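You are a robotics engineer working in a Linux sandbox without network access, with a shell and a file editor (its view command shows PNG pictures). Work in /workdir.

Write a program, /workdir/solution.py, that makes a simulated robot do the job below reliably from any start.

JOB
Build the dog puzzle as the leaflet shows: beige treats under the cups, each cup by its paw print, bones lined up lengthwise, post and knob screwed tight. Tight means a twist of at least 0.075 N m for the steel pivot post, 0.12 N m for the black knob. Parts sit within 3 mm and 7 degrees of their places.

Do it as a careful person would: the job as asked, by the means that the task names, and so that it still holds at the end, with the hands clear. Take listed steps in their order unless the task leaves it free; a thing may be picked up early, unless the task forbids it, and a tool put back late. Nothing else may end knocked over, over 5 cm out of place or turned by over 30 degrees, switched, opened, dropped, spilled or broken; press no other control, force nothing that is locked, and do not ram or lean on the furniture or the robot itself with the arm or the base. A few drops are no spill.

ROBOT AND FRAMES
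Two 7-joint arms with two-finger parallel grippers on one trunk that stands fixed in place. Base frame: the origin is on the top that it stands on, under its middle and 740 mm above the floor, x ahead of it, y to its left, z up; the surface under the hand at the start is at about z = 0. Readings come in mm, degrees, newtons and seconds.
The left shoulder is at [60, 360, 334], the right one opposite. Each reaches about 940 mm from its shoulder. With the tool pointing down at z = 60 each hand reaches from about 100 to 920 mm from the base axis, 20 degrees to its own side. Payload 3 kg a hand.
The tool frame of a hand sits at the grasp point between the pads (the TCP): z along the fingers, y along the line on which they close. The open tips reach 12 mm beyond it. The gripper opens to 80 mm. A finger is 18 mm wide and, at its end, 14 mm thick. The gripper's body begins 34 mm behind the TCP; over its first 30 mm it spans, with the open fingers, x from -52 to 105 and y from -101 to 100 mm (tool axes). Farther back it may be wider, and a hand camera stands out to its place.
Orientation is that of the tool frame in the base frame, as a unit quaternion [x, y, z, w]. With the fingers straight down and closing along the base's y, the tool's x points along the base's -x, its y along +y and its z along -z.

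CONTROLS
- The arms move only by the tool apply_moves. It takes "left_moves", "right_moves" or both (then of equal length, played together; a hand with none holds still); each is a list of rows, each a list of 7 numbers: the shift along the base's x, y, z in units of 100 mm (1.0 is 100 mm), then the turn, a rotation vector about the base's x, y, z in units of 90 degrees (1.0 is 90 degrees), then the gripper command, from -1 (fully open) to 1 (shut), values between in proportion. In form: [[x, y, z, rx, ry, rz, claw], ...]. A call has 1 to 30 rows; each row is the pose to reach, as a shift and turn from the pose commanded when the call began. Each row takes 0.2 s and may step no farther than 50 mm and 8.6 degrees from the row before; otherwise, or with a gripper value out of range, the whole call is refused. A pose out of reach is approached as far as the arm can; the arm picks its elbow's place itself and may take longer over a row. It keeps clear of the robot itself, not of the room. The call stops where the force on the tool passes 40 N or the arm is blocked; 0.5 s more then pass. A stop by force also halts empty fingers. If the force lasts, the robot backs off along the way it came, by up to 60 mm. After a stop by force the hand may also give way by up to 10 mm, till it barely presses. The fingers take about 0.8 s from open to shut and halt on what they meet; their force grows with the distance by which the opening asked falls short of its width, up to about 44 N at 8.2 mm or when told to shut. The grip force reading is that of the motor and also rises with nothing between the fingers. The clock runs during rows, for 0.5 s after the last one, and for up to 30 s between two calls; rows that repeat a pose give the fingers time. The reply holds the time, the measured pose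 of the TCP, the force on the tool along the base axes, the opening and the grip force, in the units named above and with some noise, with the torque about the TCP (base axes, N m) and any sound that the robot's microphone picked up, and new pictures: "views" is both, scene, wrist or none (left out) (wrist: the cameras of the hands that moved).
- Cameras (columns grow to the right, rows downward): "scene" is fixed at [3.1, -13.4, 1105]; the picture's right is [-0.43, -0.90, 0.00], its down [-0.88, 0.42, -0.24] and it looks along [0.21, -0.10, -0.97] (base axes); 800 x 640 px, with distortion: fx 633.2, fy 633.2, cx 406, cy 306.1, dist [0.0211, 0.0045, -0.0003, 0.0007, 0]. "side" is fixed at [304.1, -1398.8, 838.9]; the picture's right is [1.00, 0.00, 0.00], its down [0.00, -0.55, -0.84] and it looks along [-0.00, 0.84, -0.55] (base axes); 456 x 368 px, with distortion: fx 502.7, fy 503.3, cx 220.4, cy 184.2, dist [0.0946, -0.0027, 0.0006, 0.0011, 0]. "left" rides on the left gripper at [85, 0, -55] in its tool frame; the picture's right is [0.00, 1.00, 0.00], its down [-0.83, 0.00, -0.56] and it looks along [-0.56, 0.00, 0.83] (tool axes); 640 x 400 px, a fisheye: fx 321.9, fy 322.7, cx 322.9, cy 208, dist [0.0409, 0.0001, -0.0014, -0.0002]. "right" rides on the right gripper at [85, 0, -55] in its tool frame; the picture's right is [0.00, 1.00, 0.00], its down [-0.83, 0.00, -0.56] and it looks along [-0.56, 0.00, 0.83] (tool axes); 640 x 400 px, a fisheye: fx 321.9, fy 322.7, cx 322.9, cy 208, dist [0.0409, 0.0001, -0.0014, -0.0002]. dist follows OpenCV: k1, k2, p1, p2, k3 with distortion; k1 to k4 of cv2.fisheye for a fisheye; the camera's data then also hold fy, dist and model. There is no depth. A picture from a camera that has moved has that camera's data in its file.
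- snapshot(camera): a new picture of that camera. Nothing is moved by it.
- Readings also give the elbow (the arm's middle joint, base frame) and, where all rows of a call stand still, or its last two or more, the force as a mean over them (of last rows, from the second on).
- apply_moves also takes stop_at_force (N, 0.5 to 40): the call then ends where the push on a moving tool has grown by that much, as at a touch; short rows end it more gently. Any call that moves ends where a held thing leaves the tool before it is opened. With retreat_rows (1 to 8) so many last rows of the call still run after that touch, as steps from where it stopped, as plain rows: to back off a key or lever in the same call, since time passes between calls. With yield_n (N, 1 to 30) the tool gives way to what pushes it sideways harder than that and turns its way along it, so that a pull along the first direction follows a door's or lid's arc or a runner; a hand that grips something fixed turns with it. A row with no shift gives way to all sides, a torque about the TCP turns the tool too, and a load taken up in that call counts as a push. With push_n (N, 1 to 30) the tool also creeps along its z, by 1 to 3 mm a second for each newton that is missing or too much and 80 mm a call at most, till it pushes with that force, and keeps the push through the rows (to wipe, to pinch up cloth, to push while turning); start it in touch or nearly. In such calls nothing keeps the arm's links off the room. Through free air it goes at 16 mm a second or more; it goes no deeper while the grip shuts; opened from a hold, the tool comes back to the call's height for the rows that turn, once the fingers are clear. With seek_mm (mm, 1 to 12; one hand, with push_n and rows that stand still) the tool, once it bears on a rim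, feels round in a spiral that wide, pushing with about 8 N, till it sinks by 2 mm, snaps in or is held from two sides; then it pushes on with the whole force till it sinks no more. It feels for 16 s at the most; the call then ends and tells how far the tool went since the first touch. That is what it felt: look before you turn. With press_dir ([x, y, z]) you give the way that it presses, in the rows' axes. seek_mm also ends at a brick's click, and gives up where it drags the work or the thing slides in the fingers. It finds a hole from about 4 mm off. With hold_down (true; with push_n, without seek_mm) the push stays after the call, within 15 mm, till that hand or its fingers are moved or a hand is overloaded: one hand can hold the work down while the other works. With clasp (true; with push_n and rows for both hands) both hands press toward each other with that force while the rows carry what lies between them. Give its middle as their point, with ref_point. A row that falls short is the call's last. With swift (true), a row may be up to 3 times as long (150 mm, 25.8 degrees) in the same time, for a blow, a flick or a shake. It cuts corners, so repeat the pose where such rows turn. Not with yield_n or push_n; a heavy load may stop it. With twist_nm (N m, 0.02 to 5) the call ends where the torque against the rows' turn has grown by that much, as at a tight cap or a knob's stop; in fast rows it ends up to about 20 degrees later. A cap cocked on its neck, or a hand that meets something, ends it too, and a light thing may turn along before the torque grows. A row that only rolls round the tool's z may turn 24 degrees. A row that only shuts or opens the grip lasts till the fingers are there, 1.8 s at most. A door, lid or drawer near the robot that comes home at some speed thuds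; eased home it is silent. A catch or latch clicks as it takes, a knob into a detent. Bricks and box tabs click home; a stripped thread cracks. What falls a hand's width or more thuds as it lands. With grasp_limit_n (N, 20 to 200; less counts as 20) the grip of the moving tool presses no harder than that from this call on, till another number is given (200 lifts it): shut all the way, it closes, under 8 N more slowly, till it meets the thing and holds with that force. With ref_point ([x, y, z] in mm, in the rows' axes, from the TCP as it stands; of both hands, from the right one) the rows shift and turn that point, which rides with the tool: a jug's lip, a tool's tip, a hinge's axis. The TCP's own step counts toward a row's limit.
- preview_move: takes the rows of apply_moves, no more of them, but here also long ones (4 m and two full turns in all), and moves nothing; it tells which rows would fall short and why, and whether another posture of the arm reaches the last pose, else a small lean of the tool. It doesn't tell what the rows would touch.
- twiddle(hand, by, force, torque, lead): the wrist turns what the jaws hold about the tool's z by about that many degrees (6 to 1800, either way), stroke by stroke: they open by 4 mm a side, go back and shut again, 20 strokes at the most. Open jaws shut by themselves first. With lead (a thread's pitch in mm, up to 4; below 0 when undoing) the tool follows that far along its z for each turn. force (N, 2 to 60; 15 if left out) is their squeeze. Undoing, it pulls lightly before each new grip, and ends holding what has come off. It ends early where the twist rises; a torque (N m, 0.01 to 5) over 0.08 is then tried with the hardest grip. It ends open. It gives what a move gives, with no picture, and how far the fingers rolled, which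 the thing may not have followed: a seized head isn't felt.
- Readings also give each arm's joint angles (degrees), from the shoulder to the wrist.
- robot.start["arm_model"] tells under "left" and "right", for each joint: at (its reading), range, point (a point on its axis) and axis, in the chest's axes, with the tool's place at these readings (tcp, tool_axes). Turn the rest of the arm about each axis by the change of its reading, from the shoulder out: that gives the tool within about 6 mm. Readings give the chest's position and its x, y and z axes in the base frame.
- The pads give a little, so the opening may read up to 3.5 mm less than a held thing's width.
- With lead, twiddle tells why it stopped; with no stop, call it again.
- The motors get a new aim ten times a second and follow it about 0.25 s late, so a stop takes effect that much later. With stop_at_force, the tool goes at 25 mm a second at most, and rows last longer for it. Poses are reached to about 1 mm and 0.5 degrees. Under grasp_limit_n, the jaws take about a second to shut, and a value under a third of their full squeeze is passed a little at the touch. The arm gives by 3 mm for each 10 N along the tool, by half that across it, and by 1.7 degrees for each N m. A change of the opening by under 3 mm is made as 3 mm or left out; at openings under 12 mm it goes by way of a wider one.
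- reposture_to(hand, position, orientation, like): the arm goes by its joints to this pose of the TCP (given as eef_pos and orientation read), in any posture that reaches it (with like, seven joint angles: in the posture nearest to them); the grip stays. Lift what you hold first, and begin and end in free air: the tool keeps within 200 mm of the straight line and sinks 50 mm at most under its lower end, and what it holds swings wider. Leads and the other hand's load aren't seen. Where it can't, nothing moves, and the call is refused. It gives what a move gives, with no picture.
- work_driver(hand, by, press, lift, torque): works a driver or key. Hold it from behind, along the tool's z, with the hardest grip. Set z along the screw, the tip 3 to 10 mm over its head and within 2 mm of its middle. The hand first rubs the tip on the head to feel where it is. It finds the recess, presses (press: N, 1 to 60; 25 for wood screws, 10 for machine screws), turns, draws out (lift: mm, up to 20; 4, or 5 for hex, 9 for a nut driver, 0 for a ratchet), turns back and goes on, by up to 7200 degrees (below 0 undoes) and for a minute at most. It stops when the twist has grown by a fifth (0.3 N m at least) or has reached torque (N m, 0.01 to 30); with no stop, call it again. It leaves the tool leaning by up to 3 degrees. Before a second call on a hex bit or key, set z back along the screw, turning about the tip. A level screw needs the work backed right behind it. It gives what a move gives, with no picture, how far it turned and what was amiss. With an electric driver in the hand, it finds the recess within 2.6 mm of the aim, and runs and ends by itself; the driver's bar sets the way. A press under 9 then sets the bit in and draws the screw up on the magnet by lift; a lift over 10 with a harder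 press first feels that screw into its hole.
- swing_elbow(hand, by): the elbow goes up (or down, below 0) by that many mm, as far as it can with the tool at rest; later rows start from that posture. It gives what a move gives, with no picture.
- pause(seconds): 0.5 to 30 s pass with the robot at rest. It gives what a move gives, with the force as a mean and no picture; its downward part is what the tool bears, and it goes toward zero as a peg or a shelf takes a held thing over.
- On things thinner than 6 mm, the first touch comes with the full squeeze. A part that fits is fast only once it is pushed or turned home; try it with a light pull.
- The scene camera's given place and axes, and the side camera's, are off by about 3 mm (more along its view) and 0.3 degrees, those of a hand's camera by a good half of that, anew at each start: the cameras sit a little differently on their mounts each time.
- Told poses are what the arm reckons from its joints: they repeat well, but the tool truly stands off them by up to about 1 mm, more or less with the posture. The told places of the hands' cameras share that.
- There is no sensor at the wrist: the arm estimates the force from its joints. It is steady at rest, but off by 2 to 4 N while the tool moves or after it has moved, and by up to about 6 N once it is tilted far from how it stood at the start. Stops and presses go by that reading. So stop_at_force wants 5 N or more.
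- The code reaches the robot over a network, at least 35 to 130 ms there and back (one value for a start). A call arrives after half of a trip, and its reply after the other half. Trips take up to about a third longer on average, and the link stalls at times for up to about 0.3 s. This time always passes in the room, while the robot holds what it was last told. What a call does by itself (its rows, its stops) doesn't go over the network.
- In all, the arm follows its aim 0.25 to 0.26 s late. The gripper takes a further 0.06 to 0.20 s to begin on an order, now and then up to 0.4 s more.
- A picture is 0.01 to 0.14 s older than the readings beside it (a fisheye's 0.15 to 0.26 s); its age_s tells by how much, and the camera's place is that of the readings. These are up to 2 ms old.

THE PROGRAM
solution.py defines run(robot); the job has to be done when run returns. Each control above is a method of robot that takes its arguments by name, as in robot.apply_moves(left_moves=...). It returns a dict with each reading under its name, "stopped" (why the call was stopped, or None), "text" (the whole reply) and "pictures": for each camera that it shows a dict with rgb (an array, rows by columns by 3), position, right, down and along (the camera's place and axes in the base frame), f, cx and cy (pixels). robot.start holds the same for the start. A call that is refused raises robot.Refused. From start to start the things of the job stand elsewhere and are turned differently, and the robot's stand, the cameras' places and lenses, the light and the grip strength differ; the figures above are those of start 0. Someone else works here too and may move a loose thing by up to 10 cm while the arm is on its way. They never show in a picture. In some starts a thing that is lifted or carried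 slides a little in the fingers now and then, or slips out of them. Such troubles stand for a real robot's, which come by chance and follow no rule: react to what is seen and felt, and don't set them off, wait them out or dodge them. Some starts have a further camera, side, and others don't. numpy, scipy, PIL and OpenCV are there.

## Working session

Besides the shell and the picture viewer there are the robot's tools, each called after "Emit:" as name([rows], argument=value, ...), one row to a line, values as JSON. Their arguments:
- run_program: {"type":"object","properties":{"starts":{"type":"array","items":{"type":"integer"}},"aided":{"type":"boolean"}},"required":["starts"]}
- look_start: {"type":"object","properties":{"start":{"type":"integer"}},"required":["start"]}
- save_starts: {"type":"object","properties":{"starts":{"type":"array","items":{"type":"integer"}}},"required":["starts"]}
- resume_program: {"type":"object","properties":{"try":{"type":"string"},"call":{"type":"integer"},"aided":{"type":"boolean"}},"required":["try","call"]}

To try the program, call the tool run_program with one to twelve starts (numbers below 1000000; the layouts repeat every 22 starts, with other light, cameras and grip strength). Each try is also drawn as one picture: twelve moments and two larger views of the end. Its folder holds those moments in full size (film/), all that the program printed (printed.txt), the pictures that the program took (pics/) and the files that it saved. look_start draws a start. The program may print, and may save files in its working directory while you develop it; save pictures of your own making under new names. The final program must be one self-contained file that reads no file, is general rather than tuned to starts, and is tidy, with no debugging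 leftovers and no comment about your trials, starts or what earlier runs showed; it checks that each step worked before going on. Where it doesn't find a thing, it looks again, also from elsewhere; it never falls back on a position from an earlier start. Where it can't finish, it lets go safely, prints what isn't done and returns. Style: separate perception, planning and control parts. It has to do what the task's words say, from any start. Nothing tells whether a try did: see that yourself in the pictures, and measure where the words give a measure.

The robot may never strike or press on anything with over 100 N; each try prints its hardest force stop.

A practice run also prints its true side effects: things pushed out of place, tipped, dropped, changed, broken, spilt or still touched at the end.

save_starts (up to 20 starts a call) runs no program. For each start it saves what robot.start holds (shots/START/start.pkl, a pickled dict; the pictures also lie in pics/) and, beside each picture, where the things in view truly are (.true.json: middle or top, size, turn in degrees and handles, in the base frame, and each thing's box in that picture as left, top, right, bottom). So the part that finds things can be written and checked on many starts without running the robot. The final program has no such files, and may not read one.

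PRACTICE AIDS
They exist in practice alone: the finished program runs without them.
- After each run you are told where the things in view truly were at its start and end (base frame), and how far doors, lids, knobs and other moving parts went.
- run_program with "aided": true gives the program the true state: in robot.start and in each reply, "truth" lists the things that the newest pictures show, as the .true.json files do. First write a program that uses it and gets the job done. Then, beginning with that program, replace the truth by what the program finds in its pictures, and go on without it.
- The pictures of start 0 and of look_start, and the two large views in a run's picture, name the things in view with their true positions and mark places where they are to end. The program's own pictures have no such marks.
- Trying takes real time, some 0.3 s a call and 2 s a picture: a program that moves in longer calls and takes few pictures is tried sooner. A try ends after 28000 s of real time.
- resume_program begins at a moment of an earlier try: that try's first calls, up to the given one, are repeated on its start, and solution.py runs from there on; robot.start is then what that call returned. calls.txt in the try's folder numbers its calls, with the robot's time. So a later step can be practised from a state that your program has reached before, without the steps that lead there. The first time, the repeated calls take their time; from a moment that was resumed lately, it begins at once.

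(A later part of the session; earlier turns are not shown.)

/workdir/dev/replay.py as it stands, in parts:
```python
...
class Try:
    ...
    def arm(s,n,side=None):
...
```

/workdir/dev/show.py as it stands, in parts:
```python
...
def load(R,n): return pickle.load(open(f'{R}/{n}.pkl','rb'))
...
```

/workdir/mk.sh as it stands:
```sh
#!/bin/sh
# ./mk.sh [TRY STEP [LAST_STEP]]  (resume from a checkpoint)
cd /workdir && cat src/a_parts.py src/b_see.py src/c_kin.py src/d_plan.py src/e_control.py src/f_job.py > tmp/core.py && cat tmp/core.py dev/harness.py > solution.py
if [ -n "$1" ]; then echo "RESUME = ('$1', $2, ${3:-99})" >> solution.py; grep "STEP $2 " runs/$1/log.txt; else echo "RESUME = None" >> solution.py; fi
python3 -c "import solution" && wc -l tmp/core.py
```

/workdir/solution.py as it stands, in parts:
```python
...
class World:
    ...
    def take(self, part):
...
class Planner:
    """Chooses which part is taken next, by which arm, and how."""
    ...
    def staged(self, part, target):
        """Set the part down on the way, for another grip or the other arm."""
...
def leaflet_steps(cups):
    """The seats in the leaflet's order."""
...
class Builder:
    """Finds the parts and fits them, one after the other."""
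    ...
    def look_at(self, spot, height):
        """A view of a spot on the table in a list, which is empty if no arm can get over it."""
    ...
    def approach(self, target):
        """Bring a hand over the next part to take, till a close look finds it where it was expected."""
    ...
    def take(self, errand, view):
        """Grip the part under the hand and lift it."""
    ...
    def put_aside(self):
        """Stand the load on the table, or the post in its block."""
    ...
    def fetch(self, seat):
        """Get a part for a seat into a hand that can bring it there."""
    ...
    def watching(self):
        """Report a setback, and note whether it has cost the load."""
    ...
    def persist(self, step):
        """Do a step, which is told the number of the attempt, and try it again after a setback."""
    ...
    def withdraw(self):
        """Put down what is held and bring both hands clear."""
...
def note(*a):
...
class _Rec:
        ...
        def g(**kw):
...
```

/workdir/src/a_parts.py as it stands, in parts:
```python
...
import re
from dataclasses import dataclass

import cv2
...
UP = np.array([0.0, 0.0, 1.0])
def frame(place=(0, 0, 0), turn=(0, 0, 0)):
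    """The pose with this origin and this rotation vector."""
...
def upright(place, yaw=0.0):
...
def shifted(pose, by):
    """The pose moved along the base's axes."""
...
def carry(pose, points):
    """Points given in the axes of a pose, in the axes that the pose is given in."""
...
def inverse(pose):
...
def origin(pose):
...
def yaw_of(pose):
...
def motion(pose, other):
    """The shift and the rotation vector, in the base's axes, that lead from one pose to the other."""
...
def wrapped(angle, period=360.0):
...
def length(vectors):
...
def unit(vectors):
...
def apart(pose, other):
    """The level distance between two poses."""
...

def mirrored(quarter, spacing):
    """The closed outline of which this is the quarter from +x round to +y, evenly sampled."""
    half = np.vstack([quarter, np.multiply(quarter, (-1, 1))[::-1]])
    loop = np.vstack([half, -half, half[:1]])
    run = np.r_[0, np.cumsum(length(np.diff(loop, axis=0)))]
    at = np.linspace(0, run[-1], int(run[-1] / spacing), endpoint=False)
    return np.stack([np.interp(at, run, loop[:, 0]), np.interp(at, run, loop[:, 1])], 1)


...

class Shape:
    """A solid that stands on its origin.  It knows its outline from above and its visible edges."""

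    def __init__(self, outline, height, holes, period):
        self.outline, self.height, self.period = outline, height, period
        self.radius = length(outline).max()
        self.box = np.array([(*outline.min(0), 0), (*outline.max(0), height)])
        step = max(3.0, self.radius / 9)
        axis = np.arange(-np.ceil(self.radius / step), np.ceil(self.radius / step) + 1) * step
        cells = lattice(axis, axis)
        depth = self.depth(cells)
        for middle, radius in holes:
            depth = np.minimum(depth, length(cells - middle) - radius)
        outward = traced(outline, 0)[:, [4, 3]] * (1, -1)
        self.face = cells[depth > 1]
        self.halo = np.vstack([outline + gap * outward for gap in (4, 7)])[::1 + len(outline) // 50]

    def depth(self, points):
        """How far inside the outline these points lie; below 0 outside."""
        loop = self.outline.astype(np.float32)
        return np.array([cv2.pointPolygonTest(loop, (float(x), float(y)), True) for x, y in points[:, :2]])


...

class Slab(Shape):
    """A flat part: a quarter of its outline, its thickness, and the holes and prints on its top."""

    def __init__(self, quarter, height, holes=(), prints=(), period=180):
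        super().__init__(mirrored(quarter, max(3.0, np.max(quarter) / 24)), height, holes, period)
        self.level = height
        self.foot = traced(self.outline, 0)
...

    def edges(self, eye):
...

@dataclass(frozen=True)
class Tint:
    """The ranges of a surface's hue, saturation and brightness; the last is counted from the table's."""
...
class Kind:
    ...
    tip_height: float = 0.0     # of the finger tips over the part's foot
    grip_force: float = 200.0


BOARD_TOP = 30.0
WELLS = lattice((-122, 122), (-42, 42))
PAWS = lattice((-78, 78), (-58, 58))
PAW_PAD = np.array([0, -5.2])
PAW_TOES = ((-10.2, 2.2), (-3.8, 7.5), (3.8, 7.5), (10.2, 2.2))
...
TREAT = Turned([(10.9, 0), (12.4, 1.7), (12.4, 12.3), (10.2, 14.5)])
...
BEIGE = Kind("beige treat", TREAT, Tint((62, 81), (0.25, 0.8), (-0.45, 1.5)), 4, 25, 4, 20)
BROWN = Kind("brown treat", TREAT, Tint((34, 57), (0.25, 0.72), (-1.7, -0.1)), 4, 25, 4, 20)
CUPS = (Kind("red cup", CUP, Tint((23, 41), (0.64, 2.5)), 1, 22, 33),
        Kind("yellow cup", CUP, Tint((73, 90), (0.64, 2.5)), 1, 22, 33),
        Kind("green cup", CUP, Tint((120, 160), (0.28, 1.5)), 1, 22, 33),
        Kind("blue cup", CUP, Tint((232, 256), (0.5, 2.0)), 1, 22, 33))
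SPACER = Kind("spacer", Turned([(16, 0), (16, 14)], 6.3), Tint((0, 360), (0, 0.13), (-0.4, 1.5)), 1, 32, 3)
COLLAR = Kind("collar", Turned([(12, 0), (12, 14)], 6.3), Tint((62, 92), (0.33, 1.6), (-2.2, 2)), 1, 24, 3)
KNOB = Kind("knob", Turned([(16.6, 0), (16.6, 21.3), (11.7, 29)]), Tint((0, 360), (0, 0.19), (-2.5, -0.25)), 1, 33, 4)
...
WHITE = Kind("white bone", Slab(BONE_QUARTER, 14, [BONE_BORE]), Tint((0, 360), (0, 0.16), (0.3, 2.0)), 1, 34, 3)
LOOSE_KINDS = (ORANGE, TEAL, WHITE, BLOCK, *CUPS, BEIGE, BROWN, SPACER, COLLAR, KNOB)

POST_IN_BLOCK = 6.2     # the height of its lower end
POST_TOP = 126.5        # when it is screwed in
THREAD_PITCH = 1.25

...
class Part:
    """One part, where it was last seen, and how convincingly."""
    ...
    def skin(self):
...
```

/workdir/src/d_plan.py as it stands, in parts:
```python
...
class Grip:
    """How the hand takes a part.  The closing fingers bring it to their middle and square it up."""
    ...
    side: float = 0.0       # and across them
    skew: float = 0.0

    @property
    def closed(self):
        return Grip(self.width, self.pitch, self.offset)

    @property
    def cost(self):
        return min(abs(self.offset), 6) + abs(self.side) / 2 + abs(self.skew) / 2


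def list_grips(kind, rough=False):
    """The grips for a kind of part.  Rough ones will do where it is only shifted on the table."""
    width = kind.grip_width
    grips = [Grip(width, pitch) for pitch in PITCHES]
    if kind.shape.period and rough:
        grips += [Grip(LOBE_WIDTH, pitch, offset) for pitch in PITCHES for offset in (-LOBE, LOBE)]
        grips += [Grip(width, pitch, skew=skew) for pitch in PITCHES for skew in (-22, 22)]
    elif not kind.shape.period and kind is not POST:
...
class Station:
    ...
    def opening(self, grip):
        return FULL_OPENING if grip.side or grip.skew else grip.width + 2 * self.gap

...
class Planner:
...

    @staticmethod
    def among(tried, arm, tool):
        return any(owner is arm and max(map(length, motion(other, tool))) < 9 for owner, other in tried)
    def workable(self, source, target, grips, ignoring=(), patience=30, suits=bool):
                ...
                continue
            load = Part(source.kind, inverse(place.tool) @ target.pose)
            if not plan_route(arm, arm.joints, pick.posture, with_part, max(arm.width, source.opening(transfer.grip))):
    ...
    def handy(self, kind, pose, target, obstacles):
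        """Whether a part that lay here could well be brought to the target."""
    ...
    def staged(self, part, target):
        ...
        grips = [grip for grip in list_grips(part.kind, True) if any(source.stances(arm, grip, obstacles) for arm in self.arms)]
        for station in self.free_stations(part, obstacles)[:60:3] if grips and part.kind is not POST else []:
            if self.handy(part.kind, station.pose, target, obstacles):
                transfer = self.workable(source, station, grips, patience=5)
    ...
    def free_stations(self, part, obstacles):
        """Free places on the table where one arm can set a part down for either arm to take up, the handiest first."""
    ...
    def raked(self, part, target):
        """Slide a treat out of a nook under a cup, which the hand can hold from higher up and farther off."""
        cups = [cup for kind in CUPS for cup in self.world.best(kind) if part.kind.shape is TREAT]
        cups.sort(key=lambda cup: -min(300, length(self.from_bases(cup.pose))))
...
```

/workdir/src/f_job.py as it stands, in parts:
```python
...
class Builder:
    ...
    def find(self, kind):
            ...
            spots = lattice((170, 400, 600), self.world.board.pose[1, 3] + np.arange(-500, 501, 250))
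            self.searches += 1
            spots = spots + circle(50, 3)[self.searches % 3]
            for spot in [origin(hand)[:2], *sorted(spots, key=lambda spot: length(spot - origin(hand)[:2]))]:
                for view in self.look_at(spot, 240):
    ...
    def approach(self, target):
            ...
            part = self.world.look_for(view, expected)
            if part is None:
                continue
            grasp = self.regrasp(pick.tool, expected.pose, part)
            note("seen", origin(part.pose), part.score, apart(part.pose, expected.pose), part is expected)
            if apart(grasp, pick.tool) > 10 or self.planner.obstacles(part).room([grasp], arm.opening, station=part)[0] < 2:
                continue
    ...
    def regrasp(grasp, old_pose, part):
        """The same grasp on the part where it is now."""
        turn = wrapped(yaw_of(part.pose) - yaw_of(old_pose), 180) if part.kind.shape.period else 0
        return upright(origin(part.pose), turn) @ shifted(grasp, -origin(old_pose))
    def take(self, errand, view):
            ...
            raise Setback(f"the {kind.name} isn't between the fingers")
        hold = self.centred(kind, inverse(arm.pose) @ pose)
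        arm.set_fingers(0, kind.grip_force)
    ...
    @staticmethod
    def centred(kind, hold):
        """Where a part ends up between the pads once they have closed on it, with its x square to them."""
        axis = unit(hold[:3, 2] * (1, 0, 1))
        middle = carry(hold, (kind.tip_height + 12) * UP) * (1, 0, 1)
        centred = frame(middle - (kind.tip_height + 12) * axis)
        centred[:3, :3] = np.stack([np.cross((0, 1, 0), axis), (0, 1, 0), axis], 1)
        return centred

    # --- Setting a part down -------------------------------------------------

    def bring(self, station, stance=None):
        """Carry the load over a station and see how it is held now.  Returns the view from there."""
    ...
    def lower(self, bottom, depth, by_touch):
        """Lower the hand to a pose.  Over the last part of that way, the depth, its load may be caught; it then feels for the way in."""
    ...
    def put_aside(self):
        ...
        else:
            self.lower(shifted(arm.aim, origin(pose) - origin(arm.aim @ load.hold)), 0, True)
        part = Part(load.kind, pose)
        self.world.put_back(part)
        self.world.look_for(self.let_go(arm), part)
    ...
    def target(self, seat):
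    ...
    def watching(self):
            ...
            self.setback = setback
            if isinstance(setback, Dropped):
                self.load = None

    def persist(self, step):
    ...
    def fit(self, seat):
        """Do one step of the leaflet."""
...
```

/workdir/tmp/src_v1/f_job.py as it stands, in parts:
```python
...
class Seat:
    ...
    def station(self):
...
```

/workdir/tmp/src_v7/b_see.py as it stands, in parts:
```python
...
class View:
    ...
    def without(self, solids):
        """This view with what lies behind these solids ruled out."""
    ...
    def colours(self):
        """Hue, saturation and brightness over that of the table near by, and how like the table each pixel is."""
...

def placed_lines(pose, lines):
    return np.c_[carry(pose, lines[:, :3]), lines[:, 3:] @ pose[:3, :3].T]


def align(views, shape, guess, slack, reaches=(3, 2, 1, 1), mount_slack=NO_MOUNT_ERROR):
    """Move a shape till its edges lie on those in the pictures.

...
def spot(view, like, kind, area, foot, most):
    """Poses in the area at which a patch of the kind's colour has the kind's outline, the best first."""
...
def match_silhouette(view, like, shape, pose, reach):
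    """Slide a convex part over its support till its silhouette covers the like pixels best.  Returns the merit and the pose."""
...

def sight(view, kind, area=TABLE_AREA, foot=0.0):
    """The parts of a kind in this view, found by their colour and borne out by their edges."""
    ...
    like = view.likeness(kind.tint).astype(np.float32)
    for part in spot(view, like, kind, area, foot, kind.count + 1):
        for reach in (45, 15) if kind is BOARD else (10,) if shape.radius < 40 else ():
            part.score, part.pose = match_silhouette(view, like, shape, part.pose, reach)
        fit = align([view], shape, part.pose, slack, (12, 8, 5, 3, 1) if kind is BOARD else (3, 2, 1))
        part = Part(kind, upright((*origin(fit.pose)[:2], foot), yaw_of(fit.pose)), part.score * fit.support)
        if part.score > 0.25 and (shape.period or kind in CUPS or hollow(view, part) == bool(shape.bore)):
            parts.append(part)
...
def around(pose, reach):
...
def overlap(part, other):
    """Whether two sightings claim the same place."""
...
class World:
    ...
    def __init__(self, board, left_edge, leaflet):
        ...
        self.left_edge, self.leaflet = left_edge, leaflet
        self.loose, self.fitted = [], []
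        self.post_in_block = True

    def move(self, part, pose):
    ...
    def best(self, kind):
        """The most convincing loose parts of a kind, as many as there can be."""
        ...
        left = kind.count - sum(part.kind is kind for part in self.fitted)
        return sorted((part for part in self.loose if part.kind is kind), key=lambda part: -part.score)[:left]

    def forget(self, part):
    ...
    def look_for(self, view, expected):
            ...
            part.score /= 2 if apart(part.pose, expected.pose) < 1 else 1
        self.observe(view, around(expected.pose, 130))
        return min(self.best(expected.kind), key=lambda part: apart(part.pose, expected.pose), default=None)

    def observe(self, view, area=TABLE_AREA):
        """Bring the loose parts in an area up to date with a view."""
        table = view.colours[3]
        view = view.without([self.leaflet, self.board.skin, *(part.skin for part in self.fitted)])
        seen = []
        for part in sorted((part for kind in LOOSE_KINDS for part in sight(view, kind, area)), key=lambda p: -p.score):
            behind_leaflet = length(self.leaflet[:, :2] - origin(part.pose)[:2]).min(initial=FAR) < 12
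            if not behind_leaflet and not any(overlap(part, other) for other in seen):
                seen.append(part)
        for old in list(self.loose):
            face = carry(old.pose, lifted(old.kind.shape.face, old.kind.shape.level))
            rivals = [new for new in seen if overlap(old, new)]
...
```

View /workdir/tmp/a.png

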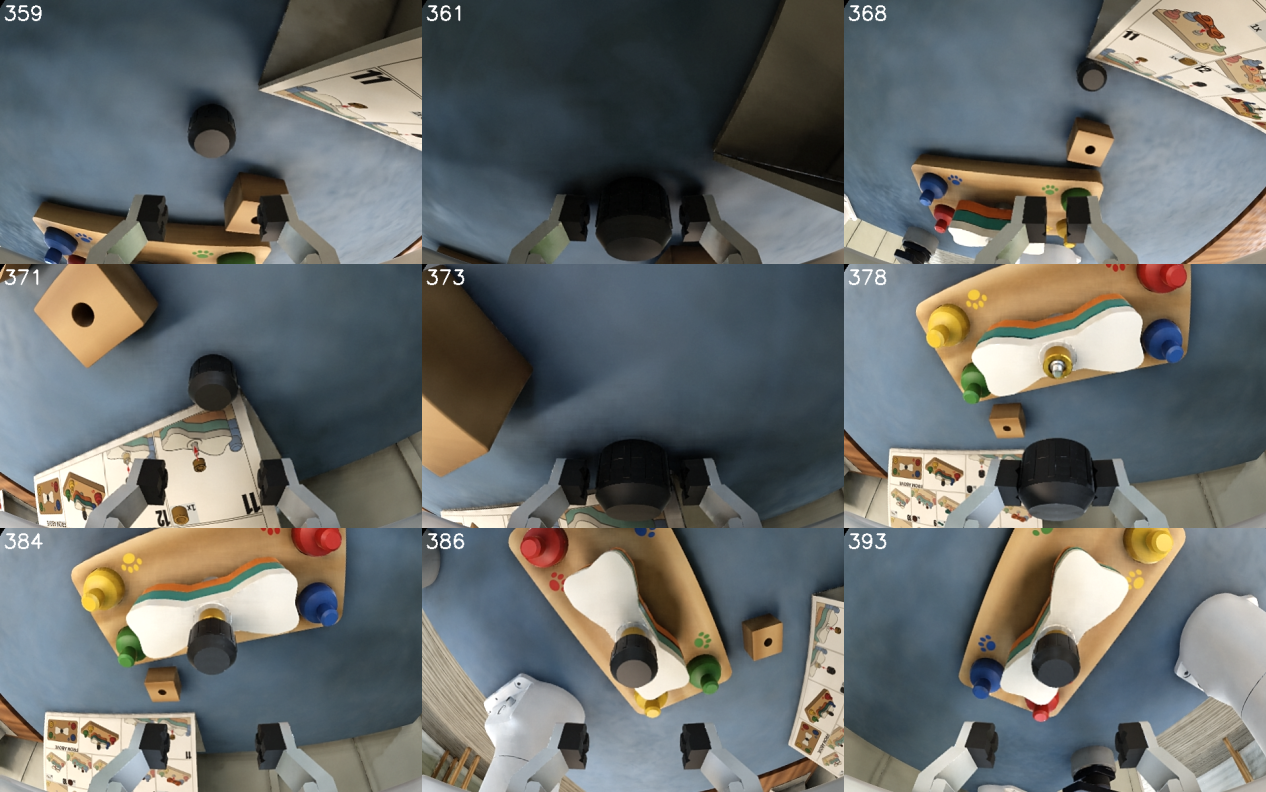

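```bash
cd /workdir && python3 - <<'E'
def edit(p,*pairs):
    s=open(p).read()
    for a,b in pairs:
        assert s.count(a)==1,(p,a,s.count(a))
        s=s.replace(a,b)
    open(p,'w').write(s)
edit('src/a_parts.py',
('''def mirrored(quarter, spacing):
    """The closed outline of which this is the quarter from +x round to +y, evenly sampled."""
    half = np.vstack([quarter, np.multiply(quarter, (-1, 1))[::-1]])
    loop = np.vstack([half, -half, half[:1]])
    run = np.r_[0, np.cumsum(length(np.diff(loop, axis=0)))]
    at = np.linspace(0, run[-1], int(run[-1] / spacing), endpoint=False)
    return np.stack([np.interp(at, run, loop[:, 0]), np.interp(at, run, loop[:, 1])], 1)
''','''def evened(loop, spacing):
    """A closed outline, evenly sampled."""
    loop = np.vstack([loop, loop[:1]])
    run = np.r_[0, np.cumsum(length(np.diff(loop, axis=0)))]
    at = np.linspace(0, run[-1], int(run[-1] / spacing), endpoint=False)
    return np.stack([np.interp(at, run, loop[:, 0]), np.interp(at, run, loop[:, 1])], 1)


def mirrored(quarter):
    """The closed outline of which this is the quarter from +x round to +y."""
    half = np.vstack([quarter, np.multiply(quarter, (-1, 1))[::-1]])
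    return np.vstack([half, -half])
'''),
('mirrored(quarter, max(3.0, np.max(quarter) / 24))','evened(mirrored(quarter), max(3.0, np.max(quarter) / 24))'),
('''class Shape:
''','''def placed_lines(pose, lines):
    return np.c_[carry(pose, lines[:, :3]), lines[:, 3:] @ pose[:3, :3].T]


class Shape:
'''),
('''class Slab(Shape):
''','''class Toppled(Shape):
    """A solid of revolution that has tipped over toward -x, and the x at which the fingers take it."""

    def __init__(self, solid, tilt, held_at):
        tipped = frame(turn=(0, -tilt, 0))
        low, high = (extreme(carry(tipped, solid.skin), 0) for extreme in (np.min, np.max))
        self.solid, self.inner = solid, shifted(tipped, (-(low[0] + high[0]) / 2, 0, -low[2]))
        self.skin, self.rings = carry(self.inner, solid.skin), carry(self.inner, solid.rings)
        self.level, self.handle = (high[2] - low[2]) / 2, carry(self.inner, held_at * UP)[0]
        outline = evened(cv2.convexHull(np.float32(self.skin[:, :2]))[:, 0], 3.0)
        super().__init__(outline, high[2] - low[2], [], 360 if tilt < 180 else 0)

    def edges(self, eye):
        return placed_lines(self.inner, self.solid.edges(carry(inverse(self.inner), eye)))


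class Slab(Shape):
'''),
('''    grip_force: float = 200.0

''','''    grip_force: float = 200.0
    standing: "Kind" = None     # what a toppled part is when it has been stood up

    def toppled(self, tilt, held_at):
        return replace(self, shape=Toppled(self.shape, tilt, held_at), tip_height=2.0, standing=self)

'''),
('from dataclasses import dataclass\n','from dataclasses import dataclass, replace\n'),
('''BEIGE, BROWN, SPACER, COLLAR, KNOB)
''','''BEIGE, BROWN, SPACER, COLLAR, KNOB)
TOPPLED = {**{cup: [cup.toppled(115, 41)] for cup in CUPS},
           **{kind: [kind.toppled(90, 7)] for kind in (BEIGE, BROWN, SPACER, COLLAR)},
           KNOB: [KNOB.toppled(tilt, 12) for tilt in (90, 122, 180)]}
'''))
edit('src/b_see.py',
('''def placed_lines(pose, lines):
    return np.c_[carry(pose, lines[:, :3]), lines[:, 3:] @ pose[:3, :3].T]


''',''),
('''        self.loose, self.fitted = [], []
''','''        self.loose, self.fitted = [], []
        self.strays = set()     # the kinds that have been dropped or lost: they may lie toppled, or on the board
'''),
('''        return sorted((part for part in self.loose if part.kind is kind), key=lambda part: -part.score)[:left]
''','''        return sorted((part for part in self.loose if kind in (part.kind, part.kind.standing)), key=lambda part: -part.score)[:left]
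'''),
('''        self.observe(view, around(expected.pose, 130))
        return min(self.best(expected.kind), key=lambda part: apart(part.pose, expected.pose), default=None)
''','''        self.observe(view, around(expected.pose, 130))
        self.loose = [part for part in self.loose if part.score > 0.05]
        return min(self.best(expected.kind.standing or expected.kind), key=lambda part: apart(part.pose, expected.pose), default=None)

    def sightings(self, view, area):
        """All that looks like a loose part in an area, the most convincing first."""
        view = view.without([self.leaflet, *(part.skin for part in self.fitted)])
        toppled = [lying for kind in self.strays for lying in TOPPLED.get(kind, [])]
        parts = [part for kind in (*self.strays, *toppled) for part in sight(view, kind, area, BOARD_TOP) if overlap(part, self.board)]
        view = view.without([self.board.skin])
        parts += [part for kind in (*LOOSE_KINDS, *toppled) for part in sight(view, kind, area)]
        return sorted(parts, key=lambda part: -part.score)
'''),
('''        table = view.colours[3]
        view = view.without([self.leaflet, self.board.skin, *(part.skin for part in self.fitted)])
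        seen = []
        for part in sorted((part for kind in LOOSE_KINDS for part in sight(view, kind, area)), key=lambda p: -p.score):
''','''        table, seen = view.colours[3], []
        for part in self.sightings(view, area):
'''),
('''        for old in list(self.loose):
''','''        view = view.without([self.leaflet, self.board.skin, *(part.skin for part in self.fitted)])
        for old in list(self.loose):
'''),
('''    for part in spot(view, like, kind, area, foot, kind.count + 1):
        for reach in''','''    for part in spot(view, like, kind, area, foot, kind.count + 1):
        if shape.period == 360:
            parts += [turn_toppled(view, like, part)]
            continue
        for reach in'''),
('''(shape.period or kind in CUPS or hollow''','''(shape.period or kind in CUPS or kind.standing or hollow'''),
('''def sight(view, kind''','''def turn_toppled(view, like, part):
    shape = part.kind.shape
    turns = sorted((match_silhouette(view, like, shape, part.pose @ upright((0, 0, 0), turn), 12) for turn in range(0, 360, 15)), key=lambda pair: -pair[0])
    fits = [(merit, align([view], shape, pose, (5, 5, 0, 0, 0, 8), (3, 2, 1))) for merit, pose in turns[:6]]
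    return max((Part(part.kind, fit.pose, merit * fit.support) for merit, fit in fits), key=lambda part: part.score)


def sight(view, kind'''))
edit('src/d_plan.py',
('''    skew: float = 0.0

    @property
    def closed(self):
        return Grip(self.width, self.pitch, self.offset)

    @property
    def cost(self):
        return min(abs(self.offset), 6) + abs(self.side) / 2 + abs(self.skew) / 2
''','''    skew: float = 0.0
    tip: float = 0.0        # the change of pitch on the way, which stands a toppled part up

    @property
    def closed(self):
        return Grip(self.width, self.pitch + self.tip, 0 if self.tip else self.offset)

    @property
    def cost(self):
        return min(abs(self.offset), 6) + abs(self.side) / 2 + abs(wrapped(self.skew, 180)) / 2 + bool(self.tip) * abs(90 - abs(self.tip))
'''),
('''    width = kind.grip_width
    grips =''','''    width = kind.grip_width
    if kind.standing:
        turns = [*itertools.product((29, 16, 0), (-45, -55, -65)), *itertools.product((-45, -31), (29, 38))]
        return [Grip(width, start, kind.shape.handle, skew=180 * (end > start), tip=end - start) for start, end in turns if rough]
    grips ='''),
('grip.side or grip.skew else','grip.side or grip.skew % 180 else'),
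('Part(source.kind, inverse(place.tool) @ target.pose)','Part(source.kind, centred(source.kind, inverse(pick.tool) @ source.pose))'),
('self.free_stations(part, obstacles)[:60:3]','self.free_stations(Part(target.kind, part.pose), obstacles)[:60:3]'),
('self.handy(part.kind, station.pose','self.handy(target.kind, station.pose'),
('for cup in self.world.best(kind) if part.kind.shape is TREAT]','for cup in self.world.best(kind) if cup.kind is kind and part.kind.shape is TREAT]'),
('''@dataclass
class Stance:''','''def centred(kind, hold):
    """Where a part ends up between the pads once they have closed on it, with its x square to them."""
    axis, across = unit(hold[:3, 2] * (1, 0, 1)), (0, np.copysign(1, hold[1, 1]), 0)
    middle = carry(hold, (kind.tip_height + 12) * UP) * (1, 0, 1)
    pose = frame(middle - (kind.tip_height + 12) * axis)
    pose[:3, :3] = np.stack([np.cross(across, axis), across, axis], 1)
    return pose


@dataclass
class Stance:'''))
s=open('src/f_job.py').read()
edit('src/f_job.py',
(s[s.index('    @staticmethod\n    def centred'):s.index('    # --- Setting a part down')],''),
('self.centred(kind','centred(kind'),
('''            self.searches += 1
''','''            self.searches += 1
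            self.world.strays |= {kind} & set(LOOSE_KINDS)
'''),
('''            if part is None:
                continue
''','''            if part is None or part.kind is not expected.kind:
                continue
'''),
('if apart(grasp, pick.tool) > 10 or','if max(map(length, motion(grasp, pick.tool))) > 10 or'),
('wrapped(yaw_of(part.pose) - yaw_of(old_pose), 180) if part.kind.shape.period else 0','wrapped(yaw_of(part.pose) - yaw_of(old_pose), part.kind.shape.period) if part.kind.shape.period else 0'),
('''            self.lower(shifted(arm.aim, origin(pose) - origin(arm.aim @ load.hold)), 0, True)
        part = Part(load.kind, pose)
''','''            skin = carry(arm.aim, load.part.skin)
            self.lower(shifted(arm.aim, origin(pose) - skin.min(0) - np.ptp(skin, axis=0) * (0.5, 0.5, 0)), 0, True)
        part = Part(load.aside.kind, pose)
'''),
('''            if isinstance(setback, Dropped):
                self.load = None
''','''            if isinstance(setback, Dropped) and self.load:
                self.world.strays |= {self.load.aside.kind} & set(LOOSE_KINDS)
                self.load = None
'''))
E
./mk.sh && python3 - <<'E'
import sys; sys.path.insert(0,'/workdir/dev')
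from replay import *
for k,v in TOPPLED.items():
    for t in v: s=t.shape; print(k.name,s.box.ravel().round(1),round(s.handle,1),round(s.radius,1),s.period,len(s.face),s.depth(s.halo).max().round(1))
print(np.degrees(np.arctan2(25-11,48-15.8)))
E
```

```text
2075 tmp/core.py
red cup [-30.1 -25.    0.   30.2  25.   52.9] -17.5 33.0 360 153 -4.0
yellow cup [-30.1 -25.    0.   30.2  25.   52.9] -17.5 33.0 360 153 -4.0
green cup [-30.1 -25.    0.   30.2  25.   52.9] -17.5 33.0 360 153 -4.0
blue cup [-30.1 -25.    0.   30.2  25.   52.9] -17.5 33.0 360 153 -4.0
beige treat [ -7.2 -12.4   0.    7.2  12.4  24.8] 0.2 13.3 360 35 -4.0
brown treat [ -7.2 -12.4   0.    7.2  12.4  24.8] 0.2 13.3 360 35 -4.0
spacer [ -7. -16.   0.   7.  16.  32.] 0.0 17.5 360 27 -4.0
collar [ -7. -12.   0.   7.  12.  24.] 0.0 13.9 360 21 -4.0
knob [-14.5 -16.6   0.   14.5  16.6  33.2] 2.5 22.0 360 95 -4.0
knob [-19.8 -16.6   0.   19.8  16.6  39.4] 0.8 20.8 360 119 -4.0
knob [-16.6 -16.3   0.   16.6  16.3  29. ] 0.0 16.6 0 81 -4.0
23.498565675952097
```

```bash
cd /workdir && cat > dev/scen_topple.py <<'E'

# dev scenario: topple parts on purpose, then stand them up again
_lg, _er = list_grips, Planner.errand
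def _topple(self, seat):
    global list_grips
    def lg(kind, rough=False):
        if not rough: return _lg(kind)
        if kind.standing: return [replace(g, skew=180 - g.skew) for g in _lg(kind, True) if abs(g.tip) >= 74]
        return [Grip(kind.grip_width, 29, tip=-74), Grip(kind.grip_width, -45, tip=74)]
    list_grips = lg; Planner.errand = lambda s, parts, target: s.staged(parts[0], target)
    try:
        errand, view = self.approach(self.target(seat)); self.take(errand, view)
    finally:
        list_grips = _lg; Planner.errand = _er
    self.world.strays.add(seat.kind)
    spot = origin(self.load.aside.pose)[:2]
    self.put_aside()
    for h in (240, 130):
        for v in self.look_at(spot, h):
            self.world.observe(v, around(frame((*spot, 0)), 200))
            note('toppled', h, [(p.kind.shape.height, origin(p.pose).round(), round(yaw_of(p.pose)), round(p.score, 2)) for p in self.world.best(seat.kind)])
def _build(self):
    self.persist(self.survey)
    seats = leaflet_steps(self.cups)
    for k, times in PLAN:
        seat = seats[k]; note('SCEN', seat.kind.name, times)
        with self.watching():
            for _ in range(times): _topple(self, seat)
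            self.persist(lambda attempt: self.fetch(seat))
            self.persist(lambda attempt: self.put_aside())
    self.withdraw()
Builder.build = _build
E
./mk.sh && cat dev/scen_topple.py >> solution.py && echo "PLAN=[(4,1),(18,1),(18,2),(9,1),(6,1)]" >> solution.py && python3 -c "import solution"
```

```text
2075 tmp/core.py
```

Emit:
run_program(starts=[10], aided=true)

```text
start 10: the program ran to its end; ended at 162 s after 78 calls; force stops 0; side effects: none; picture: runs/035_start10/film.png
truly, at the start (base frame, mm): puzzle board middle [305.0, -10.0, 15.0], turned -90.0 degrees; beige dog treat middle [201.0, 206.0, 8.0], turned -42.0 degrees; red hiding cup middle [332.0, 444.0, 26.0], turned -38.0 degrees; beige dog treat middle [215.0, 321.0, 8.0], turned 99.0 degrees; blue hiding cup middle [88.0, 210.0, 26.0], turned 8.0 degrees; beige dog treat middle [325.0, 244.0, 8.0], turned -16.0 degrees; yellow hiding cup middle [588.0, 141.0, 26.0], turned -73.0 degrees; beige dog treat middle [302.0, 360.0, 8.0], turned -121.0 degrees; green hiding cup middle [402.0, 318.0, 26.0], turned -161.0 degrees; orange treat bone middle [192.0, -226.0, 11.0], turned -175.0 degrees; brown dog treat middle [403.0, 208.0, 8.0], turned 80.0 degrees; brown dog treat middle [330.0, 292.0, 8.0], turned 160.0 degrees; teal treat bone middle [281.0, -347.0, 11.0], turned 166.0 degrees; brown dog treat middle [501.0, 189.0, 8.0], turned 121.0 degrees; brown dog treat middle [576.0, 216.0, 8.0], turned 162.0 degrees; white cover bone middle [440.0, -314.0, 8.0], turned -106.0 degrees
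truly, at the end (base frame, mm): puzzle board middle [305.0, -10.0, 15.0], turned -90.0 degrees; beige dog treat middle [201.0, 206.0, 8.0], turned -42.0 degrees; red hiding cup middle [487.0, 13.0, 26.0], turned 59.0 degrees; beige dog treat middle [215.0, 321.0, 8.0], turned 99.0 degrees; blue hiding cup middle [88.0, 210.0, 26.0], turned 8.0 degrees; beige dog treat middle [325.0, 244.0, 8.0], turned -16.0 degrees; yellow hiding cup middle [588.0, 141.0, 26.0], turned -73.0 degrees; beige dog treat middle [302.0, 360.0, 8.0], turned -121.0 degrees; green hiding cup middle [402.0, 318.0, 26.0], turned -161.0 degrees; orange treat bone middle [192.0, -226.0, 11.0], turned -175.0 degrees; brown dog treat middle [403.0, 208.0, 8.0], turned 80.0 degrees; brown dog treat middle [330.0, 292.0, 8.0], turned 160.0 degrees; teal treat bone middle [281.0, -347.0, 11.0], turned 166.0 degrees; brown dog treat middle [501.0, 189.0, 8.0], turned 121.0 degrees; brown dog treat middle [576.0, 216.0, 8.0], turned 162.0 degrees; white cover bone middle [440.0, -314.0, 8.0], turned -106.0 degrees
CRASH ^^^^
  File "solution.py", line 2174, in _topple
    errand, view = self.approach(self.target(seat)); self.take(errand, view)
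                   ~~~~~~~~~~~~~^^^^^^^^^^^^^^^^^^^
  File "solution.py", line 1788, in approach
    expected, arm, pick = errand.part, errand.transfer.arm, errand.transfer.pick
                          ^^^^^^^^^^^
AttributeError: 'NoneType' object has no attribute 'part'
```

```bash
cd /workdir && grep -v "^ " runs/035_start10/log.txt | cut -c1-250 | head -50; cat > dev/pics.py <<'E'
"""python3 dev/pics.py RUN first last [cols] [scale] -> tmp/a.png : the hand pictures of these calls"""
import sys; sys.path.insert(0,'dev')
from replay import *
T=Try(sys.argv[1]); a=sys.argv[2:]
if ',' in a[0]: want=[int(x) for x in a[0].split(',') if x]; a=a[1:]
else: want=range(int(a[0]),int(a[1])+1); a=a[2:]
cols=int(a[0]) if a else 3; sc=float(a[1]) if len(a)>1 else .66
ims=[]
for n,side in [k for k in T.files if k[0] in want and k[0]>0]:
    im=cv2.imread(T.files[n,side]); im=np.clip(im*min(2.5,240/np.percentile(im,99)),0,255).astype(np.uint8)
    im=cv2.resize(im,None,fx=sc,fy=sc,interpolation=cv2.INTER_AREA); cv2.putText(im,f'{n}{side[0]}',(3,18),0,.6,(255,255,255),2); ims.append(im)
ims+=[ims[0]*0]*(-len(ims)%cols)
cv2.imwrite('tmp/a.png',np.vstack([np.hstack(ims[k:k+cols]) for k in range(0,len(ims),cols)]))
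E
python3 dev/pics.py 035 22 78 4 .5
```

```text
#11 t25 calib left [-0.6 -0.7 -3.8 0.0 -0.1 -0.0] 0.97 [304.9 -10.9 -0.0] -89.93
#18 t40 calib right [-0.6 -0.3 1.1 -0.0 -0.0 -0.0] 0.99 [304.7 -10.4 0.0] -90.01
#18 t40 SCEN red cup 1
#18 t40 plan red cup [330.7 443.1 0.0] right 25.44 90.00 Grip(width=22, pitch=29, offset=0.0, side=0.0, skew=0.0, tip=-74) [71.7 59.8 -1.2 65.1 21.0 29.0 -34.7] 90.00 [470.0 14.6 0.0]
#20 t57 seen [331.0 444.7 0.0] 0.70 1.59 False
#22 t61 bottom [331.0 444.7 -0.0] 0.75 1.00 [23.2 0.2 41.6]
#23 t63 grip 21.10 30.30
#30 t71 held [0.0 0.8 -0.6] [-0.2 0.9 -0.0] 0.76 0.88 21.10
#31 t75 TILTED red hiding cup [466.0 18.0 38.0] 74 3.00
#32 t76 TILTED red hiding cup [466.0 19.0 30.0] 74 3.00
#32 t76 lower False -1.09 [-0.1 0.4 -1.1] [-0.5 -0.1 2.3]
#33 t78 TILTED red hiding cup [463.0 22.0 24.0] 95 23.00
#34 t79 TILTED red hiding cup [462.0 28.0 19.0] 115 37.00
#37 t84 toppled 240 [(np.float64(52.91275689687298), array([463.,  25.,   0.]), -68, np.float64(0.65))]
#39 t87 toppled 130 [(np.float64(52.91275689687298), array([463.,  25.,   0.]), -69, np.float64(0.63))]
#39 t87 plan red cup [462.7 24.8 0.0] left 29.77 -68.69 Grip(width=22, pitch=16, offset=np.float64(-17.504079755808526), side=0.0, skew=0, tip=-81) [55.2 18.7 -11.5 139.3 53.5 12.6 -75.4] -0.00 [470.0 14.6 0.0]
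#43 t97 seen [463.7 24.0 0.0] 0.61 1.24 False
#45 t102 bottom [463.9 23.3 -0.8] 0.37 0.60 [-13.0 0.1 20.8]
#46 t104 grip 20.70 30.10
#47 t105 TILTED red hiding cup [462.0 25.0 49.0] 114 37.00
#48 t106 held [0.8 0.1 1.6] [-0.0 -1.0 -0.1] 0.83 0.40 20.70
#52 t113 held [-0.1 -0.0 -1.6] [0.0 1.5 0.0] 0.83 0.40 20.70
#53 t116 TILTED red hiding cup [465.0 15.0 42.0] 33 61.00
#54 t118 TILTED red hiding cup [464.0 15.0 34.0] 33 61.00
#54 t118 lower True -0.24 [0.3 -0.3 -0.2] [1.8 2.1 0.4]
#57 t122 plan red cup [470.0 14.6 0.0] right 3.17 45.00 Grip(width=22, pitch=0, offset=0.0, side=0.0, skew=0.0, tip=0.0) [42.4 20.3 -0.0 126.2 0.0 33.5 -2.6] 89.99 direct
#60 t130 seen [486.0 13.2 0.0] 0.72 16.10 False
#60 t130 plan red cup [486.0 13.2 0.0] right 0.35 45.00 Grip(width=22, pitch=0, offset=0.0, side=0.0, skew=0.0, tip=0.0) [41.2 21.7 -0.0 123.9 0.0 34.5 -3.8] 89.99 direct
#62 t133 seen [486.3 13.1 0.0] 0.69 0.25 False
#64 t138 bottom [486.3 13.5 -0.3] 0.82 0.98 [0.2 0.4 45.4]
#65 t139 grip 20.90 30.00
#69 t143 held [0.6 0.0 -0.3] [-0.0 0.2 0.0] 0.76 0.78 20.90
#71 t148 lower False -1.09 [0.4 0.8 -1.1] [0.9 0.6 1.9]
#74 t152 SCEN knob 1
#74 t152 plan knob [471.4 -190.0 0.0] left 88.34 -120.00 Grip(width=33, pitch=-45, offset=0.0, side=0.0, skew=0.0, tip=74) [63.0 59.2 0.3 63.9 -36.6 86.6 -44.5] 165.00 [445.0 89.6 0.0]
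#78 t162 seen [472.5 -188.7 0.0] 0.69 1.70 False
#78 t162 CRASH Traceback (most recent call last):
AttributeError: 'NoneType' object has no attribute 'part'

#78 t162 END real 138.03 cpu 26.32
```

View /workdir/tmp/a.png

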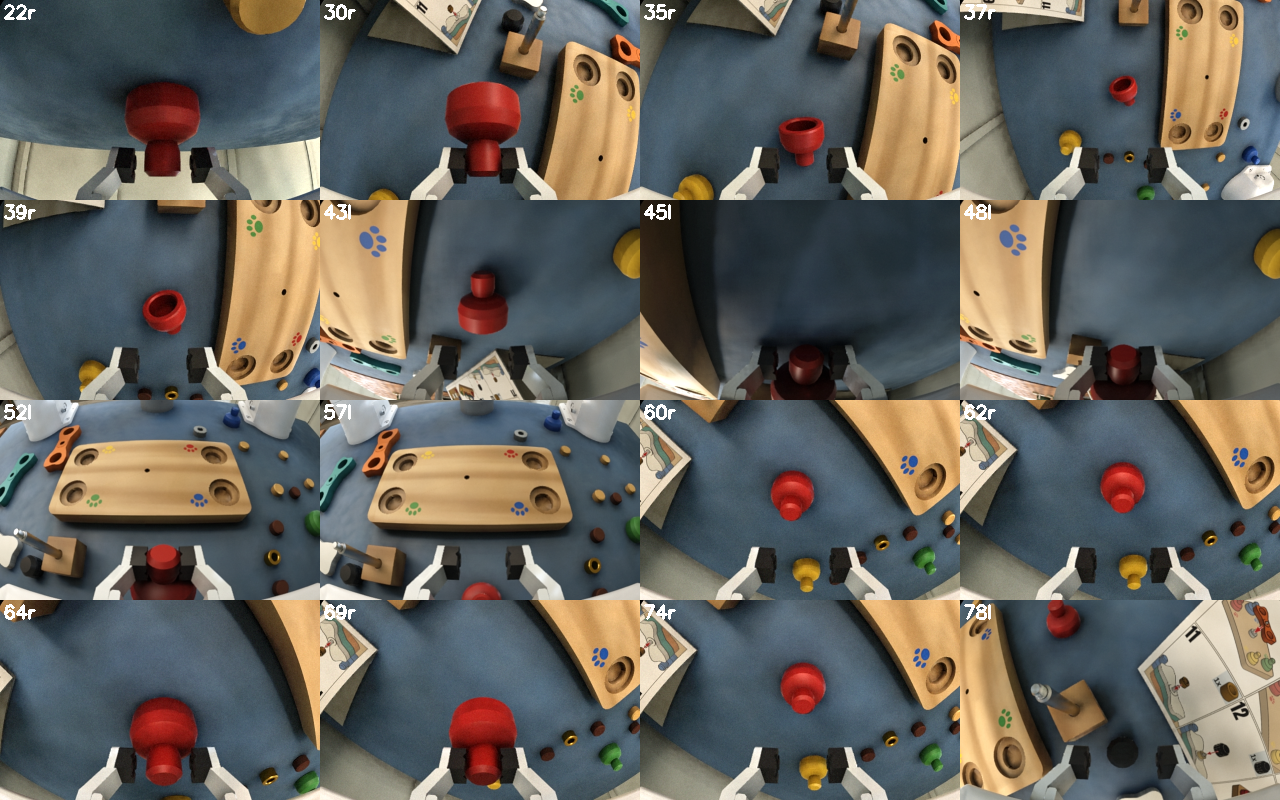

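```bash
cd /workdir && python3 - <<'E'
p='dev/scen_topple.py'; s=open(p).read()
s=s.replace("def _topple(self, seat):","def _topple(self, seat, plain=False):").replace("if not rough: return _lg(kind)","if not rough or plain: return _lg(kind)")
s=s.replace("    self.world.strays.add(seat.kind)\n","    if plain: return self.put_aside()\n    self.world.strays.add(seat.kind)\n")
s=s.replace("            for _ in range(times)","            if k != last: _topple(self, seat, True)\n            last = k\n            for _ in range(times)").replace("    for k, times in PLAN","    last = None\n    for k, times in PLAN")
s=s.replace("p.kind.shape.height,","round(float(p.kind.shape.height)),").replace("round(p.score, 2)","round(float(p.score), 2)")
open(p,'w').write(s)
E
cat runs/03[01]_*/log.txt runs/029*/log.txt | grep " bottom " | sed 's/.*\] \([0-9.]*\) \([0-9.]*\) \[.*/\1/' | sort -n | awk '{a[NR]=$1} END{print NR; for(i=1;i<=30;i++) printf a[i]" "; print a[int(NR/2)]}'
./mk.sh && cat dev/scen_topple.py >> solution.py && echo "PLAN=[(18,1),(18,2),(9,1),(0,1)]" >> solution.py && python3 -c "import solution"
```

```text
533
0.01 0.04 0.06 0.06 0.06 0.07 0.08 0.08 0.12 0.15 0.22 0.24 0.29 0.40 0.51 0.54 0.56 0.60 0.62 0.63 0.63 0.67 0.67 0.68 0.68 0.68 0.69 0.70 0.70 0.71 0.88
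2075 tmp/core.py
```

Emit:
run_program(starts=[10], aided=true)

```text
start 10: the program ran to its end; ended at 239 s after 106 calls; force stops 0; side effects: none; picture: runs/036_start10/film.png
truly, at the start (base frame, mm): puzzle board middle [305.0, -10.0, 15.0], turned -90.0 degrees; beige dog treat middle [201.0, 206.0, 8.0], turned -42.0 degrees; red hiding cup middle [332.0, 444.0, 26.0], turned -38.0 degrees; beige dog treat middle [215.0, 321.0, 8.0], turned 99.0 degrees; blue hiding cup middle [88.0, 210.0, 26.0], turned 8.0 degrees; beige dog treat middle [325.0, 244.0, 8.0], turned -16.0 degrees; yellow hiding cup middle [588.0, 141.0, 26.0], turned -73.0 degrees; beige dog treat middle [302.0, 360.0, 8.0], turned -121.0 degrees; green hiding cup middle [402.0, 318.0, 26.0], turned -161.0 degrees; orange treat bone middle [192.0, -226.0, 11.0], turned -175.0 degrees; brown dog treat middle [403.0, 208.0, 8.0], turned 80.0 degrees; brown dog treat middle [330.0, 292.0, 8.0], turned 160.0 degrees; teal treat bone middle [281.0, -347.0, 11.0], turned 166.0 degrees; brown dog treat middle [501.0, 189.0, 8.0], turned 121.0 degrees; brown dog treat middle [576.0, 216.0, 8.0], turned 162.0 degrees; white cover bone middle [440.0, -314.0, 8.0], turned -106.0 degrees
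truly, at the end (base frame, mm): puzzle board middle [305.0, -10.0, 15.0], turned -90.0 degrees; beige dog treat middle [201.0, 206.0, 8.0], turned -42.0 degrees; red hiding cup middle [332.0, 444.0, 26.0], turned -38.0 degrees; beige dog treat middle [215.0, 321.0, 8.0], turned 99.0 degrees; blue hiding cup middle [88.0, 210.0, 26.0], turned 8.0 degrees; beige dog treat middle [325.0, 244.0, 8.0], turned -16.0 degrees; yellow hiding cup middle [588.0, 141.0, 26.0], turned -73.0 degrees; beige dog treat middle [302.0, 360.0, 8.0], turned -121.0 degrees; green hiding cup middle [402.0, 318.0, 26.0], turned -161.0 degrees; orange treat bone middle [192.0, -226.0, 11.0], turned -175.0 degrees; brown dog treat middle [403.0, 208.0, 8.0], turned 80.0 degrees; brown dog treat middle [330.0, 292.0, 8.0], turned 160.0 degrees; teal treat bone middle [281.0, -347.0, 11.0], turned 166.0 degrees; brown dog treat middle [501.0, 189.0, 8.0], turned 121.0 degrees; brown dog treat middle [576.0, 216.0, 8.0], turned 162.0 degrees; white cover bone middle [440.0, -314.0, 8.0], turned -106.0 degrees
CRASH ^^^^
  File "solution.py", line 2174, in _topple
    errand, view = self.approach(self.target(seat)); self.take(errand, view)
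                   ~~~~~~~~~~~~~^^^^^^^^^^^^^^^^^^^
  File "solution.py", line 1788, in approach
    expected, arm, pick = errand.part, errand.transfer.arm, errand.transfer.pick
                          ^^^^^^^^^^^
AttributeError: 'NoneType' object has no attribute 'part'
```

```bash
cd /workdir && grep -v "^ " runs/036_start10/log.txt | sed 's/np.float64//g; s/Grip(width=//; s/side=0.0, //' | cut -c1-210 | head -60; python3 dev/pics.py 036 38 106 4 .5
```

```text
#11 t25 calib left [-0.7 -0.5 -3.7 0.1 -0.1 -0.0] 0.96 [305.0 -10.9 -0.0] -89.94
#18 t40 calib right [-0.6 -0.3 1.2 -0.0 -0.0 -0.0] 0.99 [304.7 -10.4 0.0] -90.02
#18 t40 SCEN knob 1
#18 t40 plan knob [471.7 -190.1 0.0] right 12.21 135.00 33, pitch=0, offset=0.0, skew=0.0, tip=0.0) [22.4 11.4 0.1 147.7 -0.2 20.9 -112.4] 135.00 [470.0 -35.4 0.0]
#21 t60 seen [471.9 -189.3 0.0] 0.69 0.81 False
#23 t64 bottom [472.1 -189.3 0.1] 0.85 0.97 [-0.0 0.1 15.6]
#24 t66 grip 33.60 30.10
#30 t73 held [-0.9 -0.8 -0.6] [0.1 0.3 -0.0] 0.89 0.78 33.60
#32 t78 lower False -0.22 [1.0 0.7 -0.2] [0.6 0.3 3.6]
#35 t82 plan knob [471.1 -35.6 0.0] right 53.31 180.00 33, pitch=29, offset=0.0, skew=0.0, tip=-74) [34.1 29.6 -0.6 112.7 17.7 63.6 -158.1] 45.00 [470.0 -35.4 0.0]
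#38 t88 seen [470.8 -35.4 0.0] 0.60 0.39 False
#40 t92 bottom [471.4 -35.4 0.4] 0.66 1.00 [9.5 0.0 16.1]
#41 t94 grip 33.10 30.40
#46 t103 held [-0.7 0.1 -1.1] [-0.0 -0.0 0.0] 0.81 0.73 32.90
#48 t108 lower False -0.97 [0.7 0.3 -1.0] [1.1 0.5 2.3]
#53 t117 toppled 240 [(33, array([473., -38.,   0.]), -135, 0.58)]
#55 t121 toppled 130 [(33, array([473., -38.,   0.]), -136, 0.64)]
#55 t121 plan knob [472.6 -37.6 0.0] right 49.02 -135.95 33, pitch=16, offset=(2.5), skew=0, tip=-61) [38.2 25.1 0.2 120.6 -2.1 50.2 -184.1] 45.00 [470.0 -35.4 0.0]
#57 t131 seen [472.5 -38.1 0.0] 0.57 0.57 False
#59 t138 bottom [473.1 -37.6 0.8] 0.77 0.94 [6.8 -0.0 13.9]
#60 t139 grip 33.20 30.50
#62 t142 held [-0.5 0.3 -0.3] [-0.1 0.8 -0.3] 0.81 0.79 33.20
#65 t149 held [-2.0 -0.5 -0.8] [0.1 0.7 -0.1] 0.87 0.78 33.10
#67 t154 lower True 1.30 [0.2 0.4 1.3] [0.7 2.9 -0.6]
#70 t158 plan knob [463.9 -40.1 0.0] right 46.07 -150.00 33, pitch=16, offset=(3.067806804234267e-16), skew=0, tip=-61) [38.1 24.3 -0.2 122.0 2.9 49.5 -174.4] 45.00 [470.0 -35.4 0.0]
#73 t172 plan knob [465.0 -39.3 0.0] right 0.66 -135.00 33, pitch=0, offset=0.0, skew=0.0, tip=0.0) [38.4 19.4 -0.0 134.0 0.0 26.5 -186.6] -135.02 direct
#75 t177 seen [465.6 -39.0 0.0] 0.42 0.70 False
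#77 t184 bottom [465.7 -38.9 0.3] 0.82 1.00 [-0.3 -0.1 15.7]
#78 t185 grip 33.80 30.10
#82 t189 held [-0.5 -0.6 -0.2] [0.1 0.5 0.0] 0.81 0.78 33.80
#84 t195 lower True -0.00 [0.1 -0.1 -0.0] [-0.3 1.5 0.7]
#87 t198 SCEN knob 2
#87 t198 plan knob [466.1 -38.9 0.0] right 52.98 180.00 33, pitch=29, offset=0.0, skew=0.0, tip=-74) [34.2 28.8 -0.7 114.1 17.8 63.0 -158.3] 45.00 [470.0 -35.4 0.0]
#89 t204 seen [465.2 -39.0 0.0] 0.65 0.95 False
#91 t211 bottom [465.8 -39.0 0.6] 0.82 1.00 [9.7 0.2 15.8]
#92 t212 grip 32.90 29.90
#97 t221 held [-0.8 0.0 -1.4] [-0.0 -0.1 0.0] 0.82 0.71 32.90
#99 t226 lower True -1.31 [0.3 -0.2 -1.3] [-0.7 2.7 -1.0]
#104 t235 toppled 240 [(33, array([478., -33.,   0.]), -134, 0.67)]
#106 t239 toppled 130 [(33, array([478., -33.,   0.]), -135, 0.6)]
#106 t239 CRASH Traceback (most recent call last):
AttributeError: 'NoneType' object has no attribute 'part'

#106 t239 END real 266.79 cpu 57.66
```

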